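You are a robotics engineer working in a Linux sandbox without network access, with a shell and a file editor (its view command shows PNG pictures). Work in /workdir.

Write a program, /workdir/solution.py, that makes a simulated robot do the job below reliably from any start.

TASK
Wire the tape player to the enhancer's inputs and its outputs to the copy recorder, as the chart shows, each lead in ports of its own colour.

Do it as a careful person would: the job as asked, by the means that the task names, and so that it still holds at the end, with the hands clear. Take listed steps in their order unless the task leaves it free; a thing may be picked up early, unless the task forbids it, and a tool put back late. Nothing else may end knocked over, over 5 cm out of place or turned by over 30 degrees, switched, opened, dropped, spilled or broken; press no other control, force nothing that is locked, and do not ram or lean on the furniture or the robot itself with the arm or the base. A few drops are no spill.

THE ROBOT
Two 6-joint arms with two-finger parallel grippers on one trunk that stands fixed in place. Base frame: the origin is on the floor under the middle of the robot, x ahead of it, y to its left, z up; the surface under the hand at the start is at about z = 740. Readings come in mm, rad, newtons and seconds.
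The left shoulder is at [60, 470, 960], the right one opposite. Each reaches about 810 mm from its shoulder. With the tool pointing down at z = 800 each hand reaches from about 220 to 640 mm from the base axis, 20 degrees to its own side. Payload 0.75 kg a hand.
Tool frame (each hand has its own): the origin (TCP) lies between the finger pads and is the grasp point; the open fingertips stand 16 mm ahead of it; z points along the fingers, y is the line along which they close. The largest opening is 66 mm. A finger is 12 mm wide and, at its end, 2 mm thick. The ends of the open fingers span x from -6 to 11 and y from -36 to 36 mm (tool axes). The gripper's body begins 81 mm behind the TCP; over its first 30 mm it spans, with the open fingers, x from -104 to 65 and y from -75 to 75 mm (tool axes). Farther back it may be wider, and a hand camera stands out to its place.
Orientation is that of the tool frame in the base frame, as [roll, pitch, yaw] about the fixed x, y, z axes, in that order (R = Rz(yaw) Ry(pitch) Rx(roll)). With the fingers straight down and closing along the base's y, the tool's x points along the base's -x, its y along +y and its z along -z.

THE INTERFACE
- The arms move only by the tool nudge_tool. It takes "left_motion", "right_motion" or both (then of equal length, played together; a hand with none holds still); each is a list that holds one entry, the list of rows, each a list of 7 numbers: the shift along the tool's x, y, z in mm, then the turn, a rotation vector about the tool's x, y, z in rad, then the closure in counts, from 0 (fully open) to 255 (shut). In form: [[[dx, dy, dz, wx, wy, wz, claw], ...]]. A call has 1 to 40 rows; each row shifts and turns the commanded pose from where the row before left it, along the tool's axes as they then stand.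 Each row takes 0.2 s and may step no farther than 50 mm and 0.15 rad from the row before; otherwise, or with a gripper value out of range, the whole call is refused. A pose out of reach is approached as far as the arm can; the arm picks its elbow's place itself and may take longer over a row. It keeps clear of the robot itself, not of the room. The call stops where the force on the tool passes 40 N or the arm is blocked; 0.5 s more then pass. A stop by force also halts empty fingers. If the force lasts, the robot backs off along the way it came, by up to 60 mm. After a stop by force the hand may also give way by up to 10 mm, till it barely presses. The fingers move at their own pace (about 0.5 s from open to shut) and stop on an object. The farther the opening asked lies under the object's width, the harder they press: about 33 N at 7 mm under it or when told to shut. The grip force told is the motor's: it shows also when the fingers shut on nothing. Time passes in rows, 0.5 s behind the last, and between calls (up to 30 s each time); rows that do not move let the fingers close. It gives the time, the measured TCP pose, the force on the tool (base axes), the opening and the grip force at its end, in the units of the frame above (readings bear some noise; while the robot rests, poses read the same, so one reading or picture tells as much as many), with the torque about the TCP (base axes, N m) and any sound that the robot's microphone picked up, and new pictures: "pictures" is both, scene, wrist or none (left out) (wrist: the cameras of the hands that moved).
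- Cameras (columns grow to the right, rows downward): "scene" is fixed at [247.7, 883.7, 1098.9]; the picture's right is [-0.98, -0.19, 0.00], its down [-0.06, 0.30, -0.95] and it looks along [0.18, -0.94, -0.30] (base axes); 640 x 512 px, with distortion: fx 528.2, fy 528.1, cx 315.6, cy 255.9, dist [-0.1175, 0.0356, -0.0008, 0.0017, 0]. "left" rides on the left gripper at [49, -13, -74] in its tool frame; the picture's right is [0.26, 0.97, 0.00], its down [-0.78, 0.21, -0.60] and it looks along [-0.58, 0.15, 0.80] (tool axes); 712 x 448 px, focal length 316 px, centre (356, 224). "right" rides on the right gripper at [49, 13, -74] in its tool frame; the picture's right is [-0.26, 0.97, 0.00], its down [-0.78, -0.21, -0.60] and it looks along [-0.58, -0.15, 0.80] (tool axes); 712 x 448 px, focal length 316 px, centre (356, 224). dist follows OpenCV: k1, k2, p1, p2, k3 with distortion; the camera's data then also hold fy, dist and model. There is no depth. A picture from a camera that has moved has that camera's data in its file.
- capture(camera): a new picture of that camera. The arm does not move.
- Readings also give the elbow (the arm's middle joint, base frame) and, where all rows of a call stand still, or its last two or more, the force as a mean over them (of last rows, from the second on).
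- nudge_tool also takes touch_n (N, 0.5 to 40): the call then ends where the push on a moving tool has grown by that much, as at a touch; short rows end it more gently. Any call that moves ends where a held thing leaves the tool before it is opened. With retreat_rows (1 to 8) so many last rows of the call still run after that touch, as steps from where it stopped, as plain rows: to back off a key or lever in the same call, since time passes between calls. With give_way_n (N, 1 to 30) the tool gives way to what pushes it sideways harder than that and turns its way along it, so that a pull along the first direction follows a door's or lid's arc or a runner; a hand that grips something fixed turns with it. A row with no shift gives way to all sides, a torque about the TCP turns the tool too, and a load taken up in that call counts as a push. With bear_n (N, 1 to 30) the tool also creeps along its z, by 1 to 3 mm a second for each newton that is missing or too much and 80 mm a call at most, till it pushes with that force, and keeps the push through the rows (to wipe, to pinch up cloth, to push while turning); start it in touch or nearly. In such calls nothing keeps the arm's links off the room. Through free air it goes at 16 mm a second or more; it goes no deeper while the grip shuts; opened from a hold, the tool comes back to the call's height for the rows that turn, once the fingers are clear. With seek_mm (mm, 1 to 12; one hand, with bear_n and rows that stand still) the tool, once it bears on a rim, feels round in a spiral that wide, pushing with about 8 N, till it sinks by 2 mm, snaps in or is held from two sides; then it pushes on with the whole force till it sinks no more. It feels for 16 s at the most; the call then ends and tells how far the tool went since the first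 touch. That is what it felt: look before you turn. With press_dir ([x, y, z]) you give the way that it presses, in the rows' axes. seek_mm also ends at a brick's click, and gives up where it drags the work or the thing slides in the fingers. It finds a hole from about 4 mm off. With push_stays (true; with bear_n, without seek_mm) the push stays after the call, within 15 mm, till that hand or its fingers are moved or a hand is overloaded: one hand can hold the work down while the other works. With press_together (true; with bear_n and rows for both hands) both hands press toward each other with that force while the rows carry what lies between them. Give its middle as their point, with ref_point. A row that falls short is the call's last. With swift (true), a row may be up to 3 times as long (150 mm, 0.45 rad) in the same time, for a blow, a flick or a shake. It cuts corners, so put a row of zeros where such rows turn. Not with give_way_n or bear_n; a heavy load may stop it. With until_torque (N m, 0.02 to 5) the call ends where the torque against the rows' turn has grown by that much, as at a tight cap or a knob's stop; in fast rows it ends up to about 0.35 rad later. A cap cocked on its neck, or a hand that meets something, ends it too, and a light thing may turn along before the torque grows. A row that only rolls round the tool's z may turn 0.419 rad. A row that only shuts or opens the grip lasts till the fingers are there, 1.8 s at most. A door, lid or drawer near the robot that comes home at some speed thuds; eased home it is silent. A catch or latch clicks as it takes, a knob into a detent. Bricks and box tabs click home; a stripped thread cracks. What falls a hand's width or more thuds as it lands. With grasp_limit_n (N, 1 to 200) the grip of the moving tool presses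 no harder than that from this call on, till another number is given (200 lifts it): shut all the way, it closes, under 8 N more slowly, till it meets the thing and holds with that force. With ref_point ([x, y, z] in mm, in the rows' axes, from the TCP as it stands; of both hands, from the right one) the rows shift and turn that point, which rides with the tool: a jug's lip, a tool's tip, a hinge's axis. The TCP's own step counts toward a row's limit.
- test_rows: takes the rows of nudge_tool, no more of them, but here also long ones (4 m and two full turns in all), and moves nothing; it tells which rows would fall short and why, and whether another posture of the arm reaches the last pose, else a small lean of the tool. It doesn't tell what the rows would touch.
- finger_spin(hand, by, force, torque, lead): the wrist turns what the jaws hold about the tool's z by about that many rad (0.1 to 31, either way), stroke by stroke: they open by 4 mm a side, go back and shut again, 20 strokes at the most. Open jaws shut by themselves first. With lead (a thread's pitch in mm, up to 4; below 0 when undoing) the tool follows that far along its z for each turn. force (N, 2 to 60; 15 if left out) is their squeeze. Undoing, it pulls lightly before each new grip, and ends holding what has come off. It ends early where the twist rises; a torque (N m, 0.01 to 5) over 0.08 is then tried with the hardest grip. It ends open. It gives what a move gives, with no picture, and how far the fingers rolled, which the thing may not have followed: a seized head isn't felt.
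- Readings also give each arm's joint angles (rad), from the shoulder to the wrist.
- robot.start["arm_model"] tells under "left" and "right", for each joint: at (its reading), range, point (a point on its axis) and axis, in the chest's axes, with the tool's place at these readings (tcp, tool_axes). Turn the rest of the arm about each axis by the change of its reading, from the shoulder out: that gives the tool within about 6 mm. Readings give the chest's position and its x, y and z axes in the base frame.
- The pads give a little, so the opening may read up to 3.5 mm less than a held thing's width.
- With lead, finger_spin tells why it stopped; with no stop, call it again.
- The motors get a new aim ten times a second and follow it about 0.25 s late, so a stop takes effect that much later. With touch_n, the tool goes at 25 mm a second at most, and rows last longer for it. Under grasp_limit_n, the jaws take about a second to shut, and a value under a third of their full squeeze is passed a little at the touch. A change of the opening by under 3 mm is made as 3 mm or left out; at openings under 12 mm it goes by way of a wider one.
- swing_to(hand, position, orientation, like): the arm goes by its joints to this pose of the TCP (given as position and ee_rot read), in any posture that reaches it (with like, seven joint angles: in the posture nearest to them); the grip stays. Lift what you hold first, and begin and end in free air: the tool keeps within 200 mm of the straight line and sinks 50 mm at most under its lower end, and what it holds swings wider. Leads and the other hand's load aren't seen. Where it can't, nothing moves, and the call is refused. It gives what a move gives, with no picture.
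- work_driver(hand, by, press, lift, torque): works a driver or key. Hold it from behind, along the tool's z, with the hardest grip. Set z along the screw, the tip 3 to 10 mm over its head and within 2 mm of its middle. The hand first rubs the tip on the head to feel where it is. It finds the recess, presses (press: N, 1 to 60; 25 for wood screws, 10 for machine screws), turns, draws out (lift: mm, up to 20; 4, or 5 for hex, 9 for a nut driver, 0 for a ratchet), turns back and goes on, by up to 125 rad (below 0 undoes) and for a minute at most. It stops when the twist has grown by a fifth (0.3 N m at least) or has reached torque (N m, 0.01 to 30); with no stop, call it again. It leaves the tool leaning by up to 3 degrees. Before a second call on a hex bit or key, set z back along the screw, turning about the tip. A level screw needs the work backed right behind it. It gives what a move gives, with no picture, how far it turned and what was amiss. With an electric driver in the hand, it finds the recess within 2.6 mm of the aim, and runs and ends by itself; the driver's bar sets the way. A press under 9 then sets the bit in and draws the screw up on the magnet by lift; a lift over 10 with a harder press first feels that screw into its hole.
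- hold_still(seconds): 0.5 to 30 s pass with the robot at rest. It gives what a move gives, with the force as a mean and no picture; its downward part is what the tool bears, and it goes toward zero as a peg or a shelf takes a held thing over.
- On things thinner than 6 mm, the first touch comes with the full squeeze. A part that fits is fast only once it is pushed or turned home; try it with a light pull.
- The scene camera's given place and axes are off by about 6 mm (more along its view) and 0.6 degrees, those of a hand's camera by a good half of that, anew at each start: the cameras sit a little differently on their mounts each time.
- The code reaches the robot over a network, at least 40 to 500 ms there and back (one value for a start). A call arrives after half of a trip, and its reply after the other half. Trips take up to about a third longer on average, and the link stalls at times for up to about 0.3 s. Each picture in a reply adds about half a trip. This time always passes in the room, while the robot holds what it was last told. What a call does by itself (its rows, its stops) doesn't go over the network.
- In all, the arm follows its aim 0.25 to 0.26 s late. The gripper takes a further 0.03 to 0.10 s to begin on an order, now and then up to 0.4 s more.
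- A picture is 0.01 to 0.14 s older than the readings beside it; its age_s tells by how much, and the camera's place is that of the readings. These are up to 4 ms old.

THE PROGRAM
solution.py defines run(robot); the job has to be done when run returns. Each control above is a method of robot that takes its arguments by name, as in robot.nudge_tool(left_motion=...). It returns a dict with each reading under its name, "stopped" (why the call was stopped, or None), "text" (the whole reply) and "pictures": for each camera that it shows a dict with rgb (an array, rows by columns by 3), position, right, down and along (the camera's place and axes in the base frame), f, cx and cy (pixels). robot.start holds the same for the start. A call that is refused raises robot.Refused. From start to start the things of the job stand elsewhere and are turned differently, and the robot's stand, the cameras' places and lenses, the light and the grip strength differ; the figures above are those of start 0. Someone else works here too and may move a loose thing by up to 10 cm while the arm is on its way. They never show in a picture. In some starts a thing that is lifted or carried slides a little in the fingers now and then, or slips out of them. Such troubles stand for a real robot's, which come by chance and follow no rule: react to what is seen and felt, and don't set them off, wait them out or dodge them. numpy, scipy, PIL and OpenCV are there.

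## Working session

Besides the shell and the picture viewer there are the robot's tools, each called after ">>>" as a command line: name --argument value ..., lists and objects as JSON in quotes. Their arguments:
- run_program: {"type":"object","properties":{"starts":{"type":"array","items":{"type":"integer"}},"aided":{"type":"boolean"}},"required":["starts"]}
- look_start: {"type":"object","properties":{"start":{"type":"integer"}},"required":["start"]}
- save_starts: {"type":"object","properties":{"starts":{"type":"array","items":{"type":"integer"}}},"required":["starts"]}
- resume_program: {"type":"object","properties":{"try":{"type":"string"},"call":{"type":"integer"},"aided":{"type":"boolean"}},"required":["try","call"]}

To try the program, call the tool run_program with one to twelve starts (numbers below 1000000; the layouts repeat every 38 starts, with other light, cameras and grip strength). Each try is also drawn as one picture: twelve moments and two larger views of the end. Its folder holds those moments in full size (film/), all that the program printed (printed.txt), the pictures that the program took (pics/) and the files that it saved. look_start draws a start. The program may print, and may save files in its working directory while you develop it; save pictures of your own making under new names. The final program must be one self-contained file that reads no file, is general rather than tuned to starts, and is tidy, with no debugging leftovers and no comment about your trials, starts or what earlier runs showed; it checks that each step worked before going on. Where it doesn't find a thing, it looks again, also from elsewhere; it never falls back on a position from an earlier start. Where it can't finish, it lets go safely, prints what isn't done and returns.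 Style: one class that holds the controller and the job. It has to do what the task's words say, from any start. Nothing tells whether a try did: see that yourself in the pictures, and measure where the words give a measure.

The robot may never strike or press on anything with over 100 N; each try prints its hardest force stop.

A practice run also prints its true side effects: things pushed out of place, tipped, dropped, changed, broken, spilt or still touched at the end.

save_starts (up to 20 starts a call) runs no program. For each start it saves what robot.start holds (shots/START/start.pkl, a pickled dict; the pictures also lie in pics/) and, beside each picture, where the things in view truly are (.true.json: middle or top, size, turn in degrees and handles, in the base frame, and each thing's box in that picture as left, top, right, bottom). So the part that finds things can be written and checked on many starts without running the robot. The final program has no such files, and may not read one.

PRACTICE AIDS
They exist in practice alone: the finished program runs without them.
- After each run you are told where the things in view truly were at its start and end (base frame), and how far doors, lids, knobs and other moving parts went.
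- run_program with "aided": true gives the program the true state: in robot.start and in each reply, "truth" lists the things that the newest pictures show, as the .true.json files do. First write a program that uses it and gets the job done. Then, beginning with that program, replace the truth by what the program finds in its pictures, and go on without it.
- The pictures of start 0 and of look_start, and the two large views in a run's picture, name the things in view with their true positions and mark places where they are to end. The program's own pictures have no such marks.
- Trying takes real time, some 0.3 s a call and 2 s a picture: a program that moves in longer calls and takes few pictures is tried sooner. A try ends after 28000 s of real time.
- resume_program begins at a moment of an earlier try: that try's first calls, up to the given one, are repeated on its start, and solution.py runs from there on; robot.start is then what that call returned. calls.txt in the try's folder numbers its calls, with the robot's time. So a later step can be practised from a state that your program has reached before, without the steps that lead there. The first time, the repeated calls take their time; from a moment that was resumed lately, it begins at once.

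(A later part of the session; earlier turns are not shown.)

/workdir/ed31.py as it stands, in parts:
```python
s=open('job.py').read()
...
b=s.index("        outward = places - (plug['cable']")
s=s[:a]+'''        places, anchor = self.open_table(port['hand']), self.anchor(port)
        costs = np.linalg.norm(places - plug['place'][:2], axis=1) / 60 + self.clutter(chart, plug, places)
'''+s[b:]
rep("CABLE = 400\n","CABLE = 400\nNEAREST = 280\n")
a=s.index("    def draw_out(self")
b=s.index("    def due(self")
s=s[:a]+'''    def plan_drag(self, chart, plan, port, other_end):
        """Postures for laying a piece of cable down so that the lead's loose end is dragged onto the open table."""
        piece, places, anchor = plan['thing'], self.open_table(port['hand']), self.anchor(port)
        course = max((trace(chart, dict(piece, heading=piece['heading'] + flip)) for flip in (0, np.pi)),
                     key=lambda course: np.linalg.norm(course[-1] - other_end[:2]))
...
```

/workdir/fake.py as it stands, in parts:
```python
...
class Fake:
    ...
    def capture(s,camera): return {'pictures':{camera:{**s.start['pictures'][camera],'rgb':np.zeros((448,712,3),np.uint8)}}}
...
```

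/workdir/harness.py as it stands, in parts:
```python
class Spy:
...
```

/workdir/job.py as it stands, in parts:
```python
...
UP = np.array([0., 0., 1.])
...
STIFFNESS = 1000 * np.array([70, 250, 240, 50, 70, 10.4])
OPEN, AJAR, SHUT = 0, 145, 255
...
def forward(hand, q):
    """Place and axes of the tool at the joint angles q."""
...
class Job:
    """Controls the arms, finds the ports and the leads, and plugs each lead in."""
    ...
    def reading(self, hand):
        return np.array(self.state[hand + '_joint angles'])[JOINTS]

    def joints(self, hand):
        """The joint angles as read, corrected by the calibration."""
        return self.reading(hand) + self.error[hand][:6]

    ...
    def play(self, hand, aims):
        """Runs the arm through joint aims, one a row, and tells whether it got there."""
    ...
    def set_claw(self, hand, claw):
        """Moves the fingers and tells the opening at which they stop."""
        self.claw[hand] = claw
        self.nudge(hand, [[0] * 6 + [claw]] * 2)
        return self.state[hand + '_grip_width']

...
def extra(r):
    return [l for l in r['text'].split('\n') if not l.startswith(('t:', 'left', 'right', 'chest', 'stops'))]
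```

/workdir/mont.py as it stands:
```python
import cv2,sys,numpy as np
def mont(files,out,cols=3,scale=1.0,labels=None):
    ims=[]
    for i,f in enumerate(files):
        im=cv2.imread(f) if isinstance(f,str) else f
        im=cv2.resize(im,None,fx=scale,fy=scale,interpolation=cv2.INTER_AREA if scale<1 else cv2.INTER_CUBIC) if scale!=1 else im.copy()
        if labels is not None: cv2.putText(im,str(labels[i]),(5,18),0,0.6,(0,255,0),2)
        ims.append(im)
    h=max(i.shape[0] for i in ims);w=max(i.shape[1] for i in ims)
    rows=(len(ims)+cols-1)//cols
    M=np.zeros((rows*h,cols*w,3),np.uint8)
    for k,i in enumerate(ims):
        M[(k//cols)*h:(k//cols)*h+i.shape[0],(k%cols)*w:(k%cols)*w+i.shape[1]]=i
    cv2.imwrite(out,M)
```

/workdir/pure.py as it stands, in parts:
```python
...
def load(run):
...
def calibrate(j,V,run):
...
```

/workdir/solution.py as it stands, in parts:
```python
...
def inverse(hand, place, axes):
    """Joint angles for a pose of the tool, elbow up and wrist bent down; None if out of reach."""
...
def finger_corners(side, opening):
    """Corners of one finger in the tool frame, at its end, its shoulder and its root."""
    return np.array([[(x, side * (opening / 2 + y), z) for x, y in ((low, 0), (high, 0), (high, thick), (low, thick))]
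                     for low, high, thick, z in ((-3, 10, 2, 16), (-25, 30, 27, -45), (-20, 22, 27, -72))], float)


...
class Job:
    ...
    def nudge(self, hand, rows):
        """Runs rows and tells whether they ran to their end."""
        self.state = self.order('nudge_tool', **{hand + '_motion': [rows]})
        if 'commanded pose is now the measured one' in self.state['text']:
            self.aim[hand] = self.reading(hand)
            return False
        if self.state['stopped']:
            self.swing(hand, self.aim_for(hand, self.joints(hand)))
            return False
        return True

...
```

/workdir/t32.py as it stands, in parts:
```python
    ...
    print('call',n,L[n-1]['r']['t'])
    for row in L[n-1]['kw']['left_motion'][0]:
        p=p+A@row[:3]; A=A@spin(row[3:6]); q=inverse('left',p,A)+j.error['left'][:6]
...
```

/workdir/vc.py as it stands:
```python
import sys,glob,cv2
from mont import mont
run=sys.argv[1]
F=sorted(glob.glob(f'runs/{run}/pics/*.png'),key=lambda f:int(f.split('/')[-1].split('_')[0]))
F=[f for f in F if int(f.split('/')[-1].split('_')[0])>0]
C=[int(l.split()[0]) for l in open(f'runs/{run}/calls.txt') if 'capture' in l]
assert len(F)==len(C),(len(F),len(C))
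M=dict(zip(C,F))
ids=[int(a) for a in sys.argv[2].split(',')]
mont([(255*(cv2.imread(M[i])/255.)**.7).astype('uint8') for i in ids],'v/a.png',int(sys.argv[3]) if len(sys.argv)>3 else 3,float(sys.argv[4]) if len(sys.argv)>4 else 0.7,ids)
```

View /workdir/v/a.png

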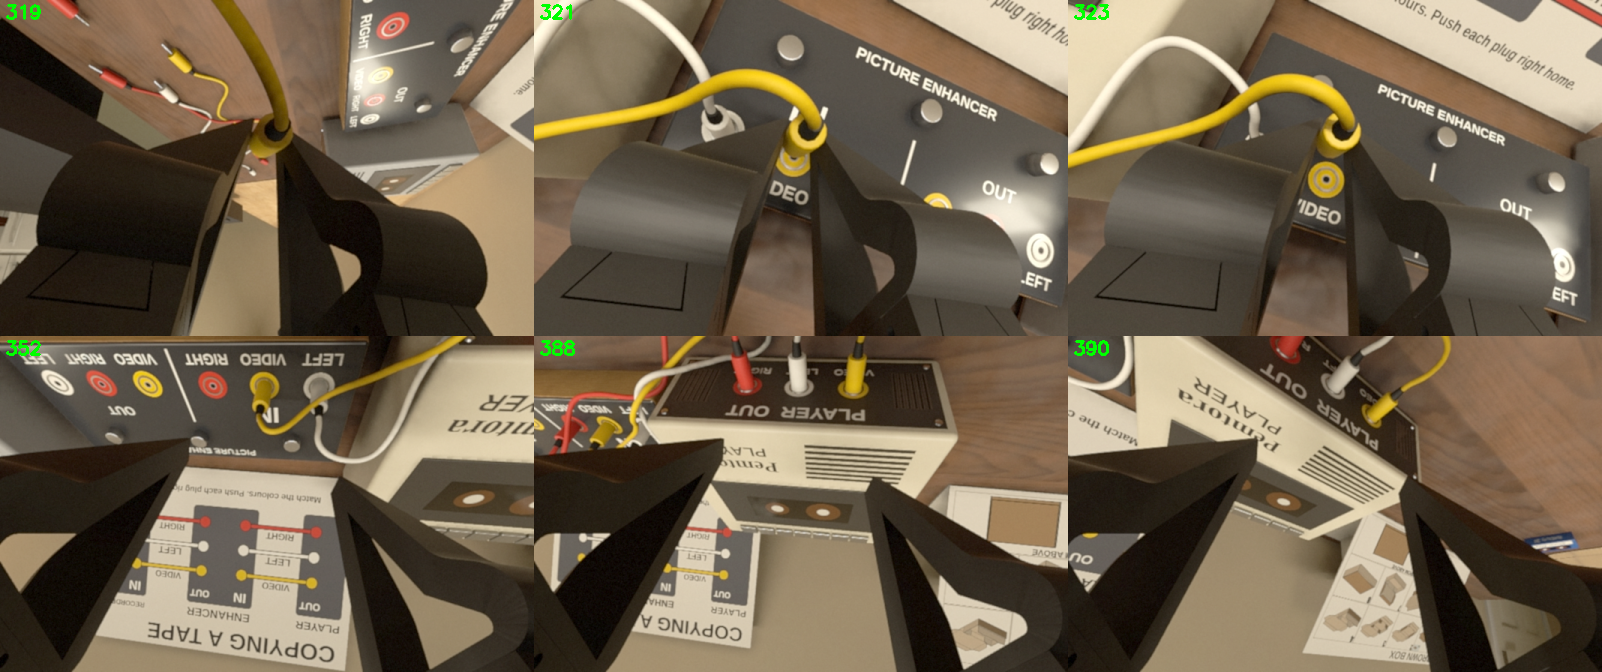

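>>> save_starts --starts '[154,157]'

```text
shots/154: start.pkl, pics/000_scene.true.json, pics/000_right.true.json, pics/000_left.true.json
shots/157: start.pkl, pics/000_scene.true.json, pics/000_right.true.json, pics/000_left.true.json
```

```bash
cd /workdir; (python3 pure.py runs/057_start154 & python3 pure.py runs/057_start157 & wait); ls runs | tail -30; grep -h "push \[" runs/*/out.txt | tail -60 | cut -c1-200
```

```text
057_start154 16
057_start157 28
048_start136
049_start136
050_start136
051_start65
052_start138
052_start139
052_start140
052_start141
052_start142
052_start143
052_start144
052_start145
052_start146
052_start147
052_start148
052_start149
055_start148
056_start136
057_start150
057_start151
057_start152
057_start153
057_start154
057_start155
057_start156
057_start157
057_start158
057_start159
057_start160
057_start161
694   push [array([-1.8,  2.1, -0.9]), -1.1, -0.7, -0.3] [-2.5  2.6 -0.3] 7 [1.0, 2.4, 11.8] []
705   push [array([-0.9, -0.2,  0.2]), -0.1, 0.2, -0.7] [-1.8  0.5 -0.7] 7 [-3.8, 0.4, 13.4] []
717   push [array([-1.3,  0.3, -1.1]), -1.8, -0.4, -0.4] [-2.   2.4 -0.4] 7 [0.4, 2.7, 10.7] []
729   push [array([-0.8,  1.6, -2. ]), -2.4, -2.4, -3.3] [-1.9  3.2 -3.3] 7 [-6.5, -7.4, 13.1] []
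742   push [array([-1.8, -1. ,  0.6]), 1.4, 2.0, 6.4, 8.2, 12.4] [-2.1 -1.  12.4] 13 [-0.5, 0.7, 13.2] ['heard: snap']
782   push [array([-0.6,  1.1,  2.4]), 2.9, 4.9, 8.0, 10.1, 15.4] [-1.   0.2 15.4] 13 [1.5, -1.4, 10.7] ['heard: snap']
816   push [array([-0.1, -0.4,  1.1]), 2.7, 3.4, 6.8, 11.2, 15.5] [-1.8  0.5 15.5] 13 [-2.4, 5.6, 15.1] ['heard: snap']
115   push [array([ 0.8, -0.7,  3.6]), 4.7, 5.5, 8.0, 9.4, 10.8, 11.8, 15.3] [ 0.3 -0.7 15.3] 19 [-16.4, -2.2, -2.5] ['heard: snap']
152   push [array([ 0.2, -0.2,  4. ]), 5.3, 6.2, 9.1, 11.1, 13.4, 15.3] [ 0.5 -1.2 15.3] 16 [-13.2, -0.7, -1.9] ['heard: snap']
189   push [array([ 1.7, -1.2,  1.9]), 2.6, 4.0, 5.7, 8.1, 9.3, 9.9, 13.0] [ 0.2 -0.7 13. ] 19 [-13.9, -0.4, -3.0] ['heard: snap']
227   push [array([-0.5, -1.3,  1.8]), 1.9, 2.1, 3.0, 8.4, 9.6, 10.4, 13.8] [-0.4 -0.3 13.8] 19 [11.0, 3.0, 16.9] ['heard: snap']
264   push [array([-1.1, -0.2,  2.4]), 4.2, 6.1, 9.5, 11.2, 11.6, 15.2] [-0.1  0.4 15.2] 16 [2.3, 1.0, 16.3] ['heard: snap']
299   push [array([0. , 0.3, 1.7]), 1.4, 2.7, 5.5, 8.4, 10.2, 14.3] [-0.3  0.5 14.3] 16 [6.1, 3.6, 14.2] ['heard: snap']
397   push [array([ 0.6, -0.1,  3.8]), 6.2, 7.2, 11.1, 12.2, 13.1, 13.6, 15.3, 17.8] [-1.2  0.7 17.8] 22 [-17.5, -0.5, -3.3] ['heard: snap']
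434   push [array([0.5, 0.6, 3.8]), 6.0, 6.6, 7.6, 10.7, 12.4, 15.3] [ 0.7 -0.3 15.3] 16 [-12.7, 0.7, -2.6] ['heard: snap']
471   push [array([1.6, 0.4, 4.1]), 7.0, 8.1, 10.9, 12.7, 12.9, 14.7, 16.8] [ 1.4  0.4 16.8] 19 [-13.5, -1.0, -4.8] ['heard: snap']
506   push [array([ 0.2, -0.5,  2.3]), 2.2, 5.6, 8.6, 9.4, 11.5, 15.2] [-0.7 -0.2 15.2] 16 [-3.2, 3.3, 17.6] ['heard: snap']
541   push [array([-0.9, -1.3,  2. ]), 2.8, 6.0, 8.8, 11.3, 15.2] [-1.6 -0.8 15.2] 13 [-2.4, 3.8, 14.9] ['heard: snap']
577   push [array([-0.1, -0.3,  4.1]), 4.6, 6.6, 10.0, 12.0, 12.5, 15.8] [-1.  -1.5 15.8] 16 [-3.4, 4.4, 16.1] ['heard: snap']
136   push [array([-0.3, -0.2,  3.4]), 5.5, 6.0, 9.0, 10.6, 12.2, 14.2, 16.0] [ 0.7  0.6 16. ] 19 [-14.0, -0.3, -4.1] ['heard: snap']
173   push [array([ 0.9, -0. ,  3.6]), 5.1, 7.3, 10.3, 11.8, 12.9, 14.5, 16.2] [ 2.2 -0.9 16.2] 19 [-12.1, -0.4, -5.5] ['heard: snap']
210   push [array([0.7, 0.8, 3.5]), 6.0, 8.7, 10.5, 12.1, 12.3, 14.9] [ 1.8 -0.  14.9] 16 [-12.5, 2.2, -1.6] ['heard: snap']
243   push [array([0.2, 0.3, 3.9]), 5.1, 8.6, 10.9, 14.9] [-0.1  0.2 14.9] 10 [0.4, 0.6, 12.2] ['heard: snap']
277   push [array([-0.3,  0.5,  2.8]), 5.2, 8.8, 10.5, 10.9, 15.5] [-0.8 -0.8 15.5] 13 [3.4, 2.2, 14.1] ['heard: snap']
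316   push [array([ 0.2, -0.6,  1.3]), 2.6, 3.1, 5.5, 8.9, 10.5, 15.3] [-0.5 -0.5 15.3] 16 [4.1, 2.7, 15.4] ['heard: snap']
365   push [array([ 0.4, -0.1,  3.6]), 5.5, 7.4, 10.3, 12.0, 12.5, 15.1, 16.9] [ 1.3  1.3 16.9] 19 [-21.0, 0.3, -2.1] ['heard: snap']
400   push [array([ 0.9, -0.4,  2.8]), 4.6, 6.3, 9.7, 11.3, 14.7, 16.3] [ 1.3  1.  16.3] 16 [-15.5, -0.9, -3.0] ['heard: snap']
440   push [array([-0.2,  0.3,  2.4]), 3.4, 5.0, 8.5, 10.9, 12.1, 12.8, 17.1] [ 1.4  1.1 17.1] 19 [-19.4, -1.0, -1.0] ['heard: snap']
475   push [array([-0.1, -0.4,  3.6]), 5.3, 7.1, 9.9, 11.0, 11.6, 16.8] [-0.4 -1.4 16.8] 16 [0.5, -1.6, 15.8] ['heard: snap']
511   push [array([-0.7, -0.3,  1.2]), 2.1, 4.0, 6.7, 9.3, 11.3, 16.2] [-0.9 -1.  16.2] 16 [2.0, -3.0, 14.1] ['heard: snap']
549   push [array([-0.4, -1. ,  1.4]), 1.7, 3.6, 8.0, 9.9, 14.5] [-0.8 -1.6 14.5] 13 [-4.2, 5.9, 13.6] ['heard: snap']
136   push [array([ 1.9, -1.2,  2.5]), 3.6, 6.7, 8.0, 8.9, 11.0, 14.1] [ 1.8 -2.  14.1] 16 [-17.3, -0.8, 1.7] ['heard: snap']
173   push [array([ 0.6, -0.4,  3.8]), 4.5, 5.7, 8.6, 10.6, 11.3, 12.0, 15.5] [ 1.3 -1.5 15.5] 19 [-16.6, 1.3, -3.3] ['heard: snap']
211   push [array([1.2, 0.4, 3.9]), 5.1, 5.8, 8.5, 9.9, 11.2, 15.1] [ 1.7 -0.4 15.1] 16 [-14.9, 1.5, -3.6] ['heard: snap']
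250   push [array([ 0.3, -0. ,  2.7]), 4.1, 6.7, 8.1, 9.4, 13.5] [ 0.5  0.1 13.5] 13 [1.8, -2.1, 13.8] ['heard: snap']
285   push [array([-1.3, -0.6,  2.3]), 2.1, 4.4, 8.8, 13.9] [-1.5  0.2 13.9] 10 [0.2, 1.6, 9.4] ['heard: snap']
322   push [array([-0.3,  0.4,  3.2]), 5.2, 5.7, 9.5, 11.7, 14.9] [-0.8  0.3 14.9] 13 [2.2, -2.6, 14.9] ['heard: snap']
370   push [array([0.5, 0.1, 3.5]), 4.6, 6.0, 8.5, 9.6, 11.1, 15.5] [ 0.4  0.7 15.5] 16 [-15.3, -0.7, -4.0] ['heard: snap']
406   push [array([0.2, 0.6, 3.4]), 4.9, 4.9, 6.3, 9.3, 10.8, 16.2] [ 0.6  0.8 16.2] 16 [-13.3, -2.2, -2.1] ['heard: snap']
110   push [array([-1.4, -0.2,  2.9]), 5.0, 8.5, 9.6, 10.8, 15.4] [-1.2  0.6 15.4] 13 [-0.8, 1.8, 16.0] ['heard: snap']
130   push [array([-1. ,  0.2,  2.7]), 3.8, 4.9, 8.8, 9.7, 14.8] [-1.9  1.2 14.8] 13 [-0.7, 3.6, 14.0] ['heard: snap']
71   push [array([-0.6, -0.5,  3.1]), 4.5, 6.3, 9.7, 10.6, 15.1] [-0.5  0.2 15.1] 13 [0.1, 0.4, 14.8] ['heard: snap']
87   push [array([ 1.4, -0.8,  4.1]), 5.3, 6.9, 9.5, 10.9, 13.8, 16.3] [ 1.8 -0.9 16.3] 16 [-19.2, -0.5, 2.7] ['heard: snap']
122   push [array([-1.4,  0.3,  1.7]), 2.3, 4.0, 8.1, 9.4, 10.2, 14.5] [-2.3  0.3 14.5] 16 [1.3, 0.2, 17.2] ['heard: snap']
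158   push [array([-0.7, -0.1,  2.6]), 3.9, 5.7, 8.5, 10.3, 15.4] [ 0.3  0.4 15.4] 13 [2.5, -3.3, 12.9] ['heard: snap']
90   push [array([-0.3, -0.5,  1.5]), 3.4, 4.5, 7.1, 9.1, 13.8] [-0.9 -0.8 13.8] 13 [3.9, 3.5, 12.0] ['heard: snap']
124   push [array([-0.8, -0.5,  1.9]), 3.3, 3.6, 6.9, 8.9, 13.5] [-0.6 -1.1 13.5] 13 [1.7, 1.6, 13.7] ['heard: snap']
89   push [array([-0.1,  0.3,  2.5]), 3.7, 4.7, 8.5, 10.1, 13.8] [-0.6 -0.6 13.8] 13 [-0.6, -1.2, 13.2] ['heard: snap']
70   push [array([-1.1, -0.5,  1.5]), 2.5, 3.0, 6.8, 8.5, 13.2] [-0.7 -0.4 13.2] 13 [1.6, 1.8, 13.3] ['heard: snap']
103   push [array([ 0.1, -0.5,  4. ]), 5.3, 8.4, 9.3, 14.0] [-0.4 -0.7 14. ] 10 [3.7, 2.2, 9.6] ['heard: snap']
69   push [array([-1.2, -0.6,  3. ]), 3.4, 5.9, 9.1, 10.5, 10.8, 14.8] [-1.5 -0.4 14.8] 16 [0.0, 1.0, 16.3] ['heard: snap']
68   push [array([0.2, 0.3, 1.9]), 3.2, 6.2, 8.3, 8.5, 13.5] [-0.3 -1.1 13.5] 13 [1.6, 2.0, 13.9] ['heard: snap']
110   push [array([-0.7,  1.6,  1.7]), 3.9, 5.2, 9.1, 10.0, 11.9, 14.0] [-0.3  0.5 14. ] 16 [0.4, 0.5, 17.0] ['heard: snap']
147   push [array([-0.8, -0.2,  1.6]), 3.4, 4.2, 8.5, 10.3, 13.2] [-1.4  0.3 13.2] 13 [-6.4, 6.9, 17.6] ['heard: snap']
113   push [array([-0.1,  0. ,  2.5]), 3.1, 4.4, 8.8, 10.2, 15.1] [-1.   0.1 15.1] 13 [-0.2, 1.2, 12.7] ['heard: snap']
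169   push [array([-2.1, -2.2, -0.6]), 0.8, 0.7, 0.4] [-1.8 -2.6  0.4] 7 [-4.7, 5.9, 10.1] []
182   push [array([-0.9, -0. ,  0.7]), 2.4, 3.1, 8.3, 8.6, 10.4, 13.5] [-1.9  0.  13.5] 16 [-1.3, 2.3, 15.9] ['heard: snap']
78   push [array([-1.7, -0.4,  0.2]), 1.0, 0.3, 1.0] [-2.1 -1.6  1. ] 7 [-1.2, -1.0, 8.9] []
90   push [array([-1.9,  0.7,  2.1]), 3.2, 5.2, 9.2, 10.7, 14.4] [-2.   0.8 14.4] 13 [0.0, -1.1, 13.2] ['heard: snap']
124   push [array([-1.2, -0.3,  1.4]), 0.2, 3.3, 6.2, 8.7, 13.8] [-1.2 -0.1 13.8] 13 [1.0, -0.9, 11.5] ['heard: snap']
```

```bash
cd /workdir; cat job.py harness.py > solution.py; cat >> solution.py <<'E'
def run(robot):
    import pickle, sys
    np.set_printoptions(precision=1, suppress=True, linewidth=200, legacy='1.25')
    print(extra(robot.start), robot.start['left_grip_width'], robot.start['left_contact_force'], robot.start['left_position'])
    now = robot.start
    spy = Spy(robot); spy.start = pickle.load(open('/workdir/shots/154/start.pkl', 'rb'))
    j = Job(spy); hand='left'
    j.error, j.rows = pickle.load(open('/workdir/cache/057_start154_cal.pkl', 'rb')); j.ports = sum(j.rows, [])
    j.state = now; j.aim[hand] = j.reading(hand); j.claw[hand] = SHUT
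    places, axes = forward(hand, j.joints(hand) + np.vstack([np.zeros(6), 1e-5 * np.eye(6)]))
    newton = (places[1:] - places[0]) @ -UP / 1e-5 / STIFFNESS
    def tell(tag):
        r = robot.capture(camera='left')
        print(tag, extra(j.state), j.state['left_grip_width'], j.state['left_contact_force'], j.state['left_position'], [t for t in r.get('truth', []) if 'yellow plug' in str(t)][:2])
    tell('first')
    for df in (5, 5, 5):
        j.play(hand, np.linspace(j.aim[hand], j.aim[hand] + df * newton, 4)[1:])
        tell('more')
    j.play(hand, np.linspace(j.aim[hand], j.aim[hand] - 26 * newton, 4)[1:])
    tell('relaxed')
    j.set_claw(hand, AJAR)
    tell('open')
E
python3 -m py_compile solution.py; cat sv.py 2>/dev/null | head -30; ls *.py
```

```text
c1.py
calib.py
cov.py
cov2.py
dev.py
drag.py
e1.py
e_pinch.py
e_shake.py
ed26.py
ed27.py
ed28.py
ed29.py
ed30.py
ed31.py
ed32.py
ed33.py
ed34.py
ed35.py
exp.py
exp_cal.py
exp_pure.py
exp_res.py
exp_st.py
fake.py
fin.py
fit.py
harness.py
hole.py
idk.py
ih.py
ih2.py
ins.py
job.py
kin.py
lint.py
mom.py
mont.py
ports.py
ps.py
ps2.py
ps3.py
ps4.py
pt.py
pure.py
rect.py
rep.py
show.py
solution.py
t.py
t10.py
t11.py
t12.py
t13.py
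t14.py
t15.py
t16.py
t17.py
t18.py
t19.py
t2.py
t20.py
t21.py
t3.py
t30.py
t31.py
t32.py
t33.py
t34.py
t35.py
t36.py
t37.py
t38.py
t39.py
t4.py
t5.py
t6.py
t7.py
t8.py
t9.py
vc.py
vd.py
vis.py
vp.py
vw.py
```

>>> resume_program --try "057_start154" --call 347 --aided true

```text
start 154: the program ran to its end; ended at 601 s after 11 calls; force stops 0; side effects: dub enhancer is still touched; picture: runs/059_start154/film.png
truly, at the start (base frame, mm): red lead middle [286.0, 350.0, 742.0]; red plug middle [276.0, 523.0, 746.0], turned 168.0 degrees; red plug middle [282.0, 175.0, 746.0], turned 169.0 degrees; yellow lead middle [408.0, 286.0, 744.0]; yellow plug middle [357.0, 451.0, 746.0], turned -167.0 degrees; yellow plug middle [443.0, 114.0, 746.0], turned 178.0 degrees; white lead middle [470.0, 356.0, 743.0]; white plug middle [464.0, 528.0, 746.0], turned 158.0 degrees; white plug middle [459.0, 180.0, 746.0], turned 172.0 degrees; white lead middle [302.0, -145.0, 742.0]; white plug middle [286.0, 29.0, 746.0], turned 15.0 degrees; white plug middle [303.0, -319.0, 746.0], turned 15.0 degrees; red lead middle [342.0, -89.0, 745.0]; red plug middle [239.0, 74.0, 746.0], turned 27.0 degrees; red plug middle [351.0, -256.0, 746.0], turned 21.0 degrees; yellow lead middle [372.0, -95.0, 742.0]
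truly, at the end (base frame, mm): red lead middle [328.0, 283.0, 754.0]; red plug middle [477.0, 313.0, 790.0], turned 90.0 degrees; red plug middle [272.0, 161.0, 747.0], turned -174.0 degrees; yellow lead middle [471.0, 277.0, 805.0]; yellow plug middle [475.0, 403.0, 790.0], turned 92.0 degrees; yellow plug middle [547.0, 139.0, 803.0], turned -37.0 degrees; white lead middle [487.0, 277.0, 803.0]; white plug middle [477.0, 358.0, 790.0], turned 92.0 degrees; white plug middle [546.0, 184.0, 801.0], turned 179.0 degrees; white lead middle [302.0, -145.0, 742.0]; white plug middle [286.0, 29.0, 746.0], turned 15.0 degrees; white plug middle [303.0, -319.0, 746.0], turned 15.0 degrees; red lead middle [342.0, -89.0, 745.0]; red plug middle [239.0, 74.0, 746.0], turned 27.0 degrees; red plug middle [351.0, -256.0, 746.0], turned 21.0 degrees; yellow lead middle [372.0, -95.0, 742.0]
['heard: snap'] 11.7 [2.6, -3.3, 12.4] [539.4, 140.3, 804.0]
first ['heard: snap'] 11.7 [2.6, -3.3, 12.4] [539.4, 140.3, 804.0] [{'name': 'yellow plug', 'centre': [475.0, 403.0, 790.0], 'size': [13.0, 13.0, 50.0], 'yaw': 92.0, 'tilt': 90, 'foot_top_z': [782.0, 798.0]}, {'name': 'yellow plug', 'centre': [547.0, 139.0, 803.0], 'size': [13.0, 13.0, 50.0], 'yaw': -38.0, 'tilt': 1, 'foot_top_z': [777.0, 828.0]}]
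more [] 11.7 [5.0, -5.2, 17.6] [539.4, 140.3, 804.0] [{'name': 'yellow plug', 'centre': [475.0, 403.0, 790.0], 'size': [13.0, 13.0, 50.0], 'yaw': 92.0, 'tilt': 90, 'foot_top_z': [782.0, 798.0]}, {'name': 'yellow plug', 'centre': [547.0, 139.0, 803.0], 'size': [13.0, 13.0, 50.0], 'yaw': -38.0, 'tilt': 1, 'foot_top_z': [777.0, 828.0]}]
more [] 11.7 [5.9, -5.0, 20.9] [539.4, 140.3, 804.0] [{'name': 'yellow plug', 'centre': [475.0, 403.0, 790.0], 'size': [13.0, 13.0, 50.0], 'yaw': 92.0, 'tilt': 90, 'foot_top_z': [782.0, 798.0]}, {'name': 'yellow plug', 'centre': [547.0, 139.0, 803.0], 'size': [13.0, 13.0, 50.0], 'yaw': -37.0, 'tilt': 1, 'foot_top_z': [777.0, 828.0]}]
more [] 11.7 [1.6, -1.8, 25.6] [539.4, 140.2, 803.9] [{'name': 'yellow plug', 'centre': [475.0, 403.0, 790.0], 'size': [13.0, 13.0, 50.0], 'yaw': 92.0, 'tilt': 90, 'foot_top_z': [782.0, 798.0]}, {'name': 'yellow plug', 'centre': [547.0, 139.0, 803.0], 'size': [13.0, 13.0, 50.0], 'yaw': -37.0, 'tilt': 1, 'foot_top_z': [777.0, 828.0]}]
relaxed [] 11.7 [-0.5, -1.0, 3.8] [539.4, 140.3, 804.0] [{'name': 'yellow plug', 'centre': [475.0, 403.0, 790.0], 'size': [13.0, 13.0, 50.0], 'yaw': 92.0, 'tilt': 90, 'foot_top_z': [782.0, 798.0]}, {'name': 'yellow plug', 'centre': [547.0, 139.0, 803.0], 'size': [13.0, 13.0, 50.0], 'yaw': -37.0, 'tilt': 1, 'foot_top_z': [777.0, 828.0]}]
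open [] 28.6 [1.5, -2.2, 0.8] [539.4, 140.3, 804.2] [{'name': 'yellow plug', 'centre': [475.0, 403.0, 790.0], 'size': [13.0, 13.0, 50.0], 'yaw': 92.0, 'tilt': 90, 'foot_top_z': [782.0, 798.0]}, {'name': 'yellow plug', 'centre': [547.0, 139.0, 803.0], 'size': [13.0, 13.0, 50.0], 'yaw': -37.0, 'tilt': 1, 'foot_top_z': [777.0, 828.0]}]
```

```bash
cd /workdir; cp old/final_v38.py solution.py; cat > t40.py <<'E'
from pure import *
def room(j,hand,q):
    place,axes=forward(hand,q); port=min(j.ports,key=lambda p:np.linalg.norm(p['place']-place))
    pts=place+np.vstack([finger_corners(s,12).reshape(-1,3) for s in (-1,1)])@axes.T
    return int(port['axis'][2]), round(float(((port['place']-pts)@port['axis']).min()),1)
j,V=load('057_start154'); calibrate(j,V,'057_start154')
for f in sorted(glob.glob('runs/059_start154/pics/*left.json'))[-5:]:
    d=json.load(open(f)); hand='left'; off,tu=j.given_mount[hand]; A=np.array([d['right'],d['down'],d['along']]).T
    ax=A@np.linalg.inv(tu); u,_,vt=np.linalg.svd(ax); ax=u@vt
    q=inverse(hand,np.array(d['position'])-ax@off,ax)
    print(f,room(j,hand,q+j.error[hand][:6]))
out={0:[],-1:[]}
for p in sorted(glob.glob('runs/*/cal.pkl'))[-22:]:
    try: s,L=pickle.load(open(p.replace('cal','log'),'rb'))
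    except Exception: continue
    j.error,j.rows=pickle.load(open(p,'rb')); j.ports=sum(j.rows,[])
    for l in L:
        if 'snap' in str(l['r'].get('heard')) and l['name']=='nudge_tool':
            hand='left' if 'left_motion' in l['kw'] else 'right'; j.state=l['r']
            k,r=room(j,hand,j.joints(hand)); out[k].append(r)
for k in out: print(k,sorted(out[k]))
E
timeout 100 python3 t40.py; python3 - <<'E'
import pickle,numpy as np
for o in pickle.load(open('/workdir/cache/057_start157.pkl','rb')):
    print(o['call'],o['hand'],' '.join('%s(%d,%d,%d;%d)'%(p['colour'][0],*p['place'][:2],np.degrees(p['heading']),len(p['cable'])) for p in o['plugs']))
E
cat vp.py
```

```text
runs/059_start154/pics/395_left.json (-1, -1.1)
runs/059_start154/pics/397_left.json (-1, -1.3)
runs/059_start154/pics/399_left.json (-1, -1.3)
runs/059_start154/pics/402_left.json (-1, -0.8)
runs/059_start154/pics/404_left.json (-1, -0.7)
0 [-3.4, -2.6, -0.7, 0.1, 0.4, 1.9, 2.0, 2.3, 2.4, 2.5, 2.6, 2.6, 2.8, 2.9, 2.9, 2.9, 3.1, 3.2, 3.2, 3.2, 3.3, 3.4, 3.4, 3.5, 3.5, 3.5, 3.5, 3.5, 3.5, 3.6, 3.6, 3.7, 3.8, 3.8, 3.9, 3.9, 3.9, 3.9, 4.0, 4.0, 4.0, 4.0, 4.0, 4.1, 4.2, 4.2, 4.4, 4.5, 4.5, 4.6, 4.6, 4.7, 4.8, 4.8, 4.8, 4.8, 4.8, 4.8, 4.8, 4.9, 4.9, 4.9, 5.0, 5.0, 5.0, 5.0, 5.0, 5.1, 5.1, 5.1, 5.1, 5.1, 5.2, 5.2, 5.2, 5.2, 5.2, 5.3, 5.3, 5.3, 5.3, 5.3, 5.3, 5.4, 5.4, 5.4, 5.4, 5.5, 5.5, 5.5, 5.5, 5.6, 5.6, 5.6, 5.7, 5.7, 5.7, 5.7, 5.8, 5.9, 6.0, 6.2, 6.4, 6.4, 6.4, 6.4, 6.4, 6.5, 6.8, 6.8, 6.9, 7.0, 7.1, 7.1, 7.5, 7.6, 7.7, 7.7, 8.0, 8.1, 8.2, 8.3, 8.6, 8.6, 8.7]
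-1 [0.4, 0.5, 0.7, 0.9, 1.3, 1.7, 1.8, 1.9, 2.0, 2.1, 2.1, 2.2, 2.6, 2.6, 2.6, 2.6, 3.0, 3.0, 3.1, 3.3, 3.3, 3.4, 3.4, 3.6, 3.6, 3.8, 3.8, 3.8, 3.8, 3.9, 4.0, 4.1, 4.1, 4.2, 4.2, 4.2, 4.3, 4.6, 4.7, 4.8, 4.8, 4.8, 4.8, 4.8, 4.9, 5.0, 5.0, 5.1, 5.1, 5.1, 5.1, 5.2, 5.3, 5.3, 5.4, 5.4, 5.4, 5.4, 5.5, 5.6, 5.6, 5.6, 5.6, 5.6, 5.7, 5.8, 5.8, 5.9, 5.9, 5.9, 5.9, 5.9, 5.9, 6.0, 6.0, 6.0, 6.1, 6.1, 6.1, 6.2, 6.2, 6.2, 6.2, 6.2, 6.3, 6.3, 6.3, 6.4, 6.4, 6.5, 6.5, 6.5, 6.6, 6.6, 6.7, 6.7, 6.7, 6.8, 6.8, 6.8, 7.0, 7.1, 7.2, 7.5, 7.6, 7.6, 7.6, 7.6, 7.7, 7.7, 7.8, 7.9, 7.9, 7.9, 8.0, 8.2, 8.2, 8.9, 8.9, 9.0, 10.3, 10.3, 10.6]
58 left w(301,441,99;81) w(231,-36,86;79) r(259,46,277;67) w(368,103,283;81) y(294,348,71;50) r(318,30,82;81) w(204,-386,269;80) y(363,-35,96;45) r(275,-315,267;81)
101 left w(300,442,99;81) w(326,108,256;81) r(259,46,277;67) y(293,348,72;49) w(231,-36,86;79) r(317,30,82;81) y(363,-35,95;45) w(204,-386,267;80) r(275,-316,266;81)
158 left r(259,46,277;66) w(331,70,309;81) w(230,-36,84;79) y(295,347,69;49) r(317,30,82;81) y(363,-35,96;45) w(202,-386,268;80) r(274,-315,267;81)
213 left w(331,69,309;81) r(259,45,278;67) w(231,-35,84;79) r(318,30,83;81) y(363,-36,96;46) w(203,-385,268;80) r(274,-314,268;81) y(200,70,254;81)
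237 left w(324,84,300;81) r(379,461,48;63) w(231,-36,84;79) r(317,30,83;81) r(301,205,254;63) y(363,-36,95;45) w(202,-386,267;80) y(210,89,247;80) r(273,-316,266;81)
272 left w(324,79,302;81) w(231,-36,85;78) r(318,30,82;81) y(363,-35,95;45) w(203,-385,268;80) y(211,89,249;81) r(274,-315,265;81) r(329,210,251;22)
309 left r(429,203,301;62) r(318,30,83;81) w(231,-35,85;79) y(213,95,239;81) y(363,-35,96;45) w(204,-385,268;80) r(275,-315,266;81)
321 left w(231,-36,85;79) r(430,202,301;77) r(317,30,83;81) y(213,94,239;81) y(363,-36,95;45) w(203,-386,269;80) r(275,-315,267;81)
333 left w(231,-36,85;79) r(429,202,301;76) r(317,30,83;81) y(363,-35,96;45) y(213,94,239;81) w(203,-386,268;80) r(275,-316,267;81)
367 left w(231,-35,85;78) r(318,31,82;81) y(363,-35,95;45) w(204,-385,268;80) r(275,-315,267;81) r(433,193,283;81)
379 left w(231,-36,85;79) r(318,30,83;81) y(363,-35,95;45) w(203,-386,268;80) r(274,-316,266;81) r(433,194,282;81)
416 left r(318,30,81;81) w(231,-36,85;79) y(363,-36,96;44) w(204,-387,268;80) r(275,-316,266;81)
457 left r(317,30,81;81) w(231,-35,85;79) y(363,-35,96;45) w(204,-385,268;80) r(275,-315,267;81)
487 left w(231,-36,85;79) r(317,30,81;81) y(363,-35,96;44) w(204,-386,266;80) r(275,-316,266;81)
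530 right w(205,-377,268;78) w(231,-31,85;78) y(404,-374,278;81) r(275,-309,260;81) r(318,33,82;81) y(362,-31,96;48) r(436,179,277;73)
553 right w(204,-377,267;78) w(231,-31,85;66) y(387,-292,278;81) r(275,-309,260;81) r(318,33,83;81) y(335,75,103;81) r(435,178,276;72)
580 right y(309,-325,277;81) w(205,-377,268;78) w(231,-31,85;66) r(276,-308,260;81) r(318,30,85;81) y(335,64,74;81) r(437,179,277;73)
615 right w(205,-377,268;78) w(232,-31,85;66) y(309,-323,276;81) y(334,59,78;81) r(318,29,83;80) r(437,179,277;7)
670 right w(205,-376,268;78) w(231,-31,85;65) r(317,27,78;64) y(334,51,76;81) r(436,180,274;73)
693 right w(231,-25,112;79) w(256,-335,246;80) r(317,19,79;81) y(333,44,78;81) r(437,179,277;7)
729 right w(236,-54,100;79) r(316,19,79;81) y(332,43,78;81) r(436,178,275;73)
764 right r(317,20,79;77) y(333,44,78;81) r(437,179,277;73)
784 right r(321,17,74;76) y(337,42,82;81) r(436,178,274;72)
808 right r(293,35,104;62) y(337,35,85;81) r(436,178,275;72)
845 right y(337,13,95;81) r(435,178,275;72)
892 left 
922 left 
952 left 
import sys,glob,cv2,numpy as np
from mont import mont
run=sys.argv[1]; F={int(f.split('/')[-1].split('_')[0]):f for f in glob.glob(f'runs/{run}/pics/*.png')}
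ids=[int(a) for a in sys.argv[2].split(',')]
mont([(255*(cv2.imread(F[i])/255.)**.7).astype('uint8') for i in ids],'v/a.png',int(sys.argv[3]) if len(sys.argv)>3 else 3,float(sys.argv[4]) if len(sys.argv)>4 else 0.7,ids)
```

```bash
cd /workdir; python3 - <<'E'
import pickle,numpy as np,cv2
from mont import mont
ims=[];ids=[158,213,237,272,309,367,416,530]
for c in ids:
    ch=np.load(f'cache/057_start157_{c}.npz')['c'].astype(np.float32)/255
    im=np.zeros(ch.shape[:2]+(3,),np.float32)+60*ch[...,4:5]
    for k,col in enumerate(((0,0,255),(0,220,255),(255,255,255))): im=im*(1-ch[...,k:k+1])+ch[...,k:k+1]*np.array(col)
    ims.append(np.uint8(im[60:380,650:1200][::-1,::-1]).copy())
mont(ims,'v/b.png',3,1.0,ids)
E
grep capture runs/057_start157/calls.txt | awk '$1>230 && $1<530 {printf "%s ",$1}'; python3 vc.py 057_start157 243,245,254,272,274,309,311,416,530 3 0.72
```

```text
235 237 239 241 243 245 254 256 270 272 274 276 278 280 289 291 293 307 309 311 313 315 317 319 321 323 325 327 329 331 333 335 337 339 341 350 352 365 367 369 371 373 375 377 379 381 383 385 387 389 391 393 395 397 399 401 414 416 418 420 422 424 426 428 430 432 434 436 438 455 457 459 461 463 465 467 469 471 473 475 477 479 481 483 485 487 489 491 493 495 497 499 501 503 505 507 509 511 513 515 517 519 521 523 525 528 
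```

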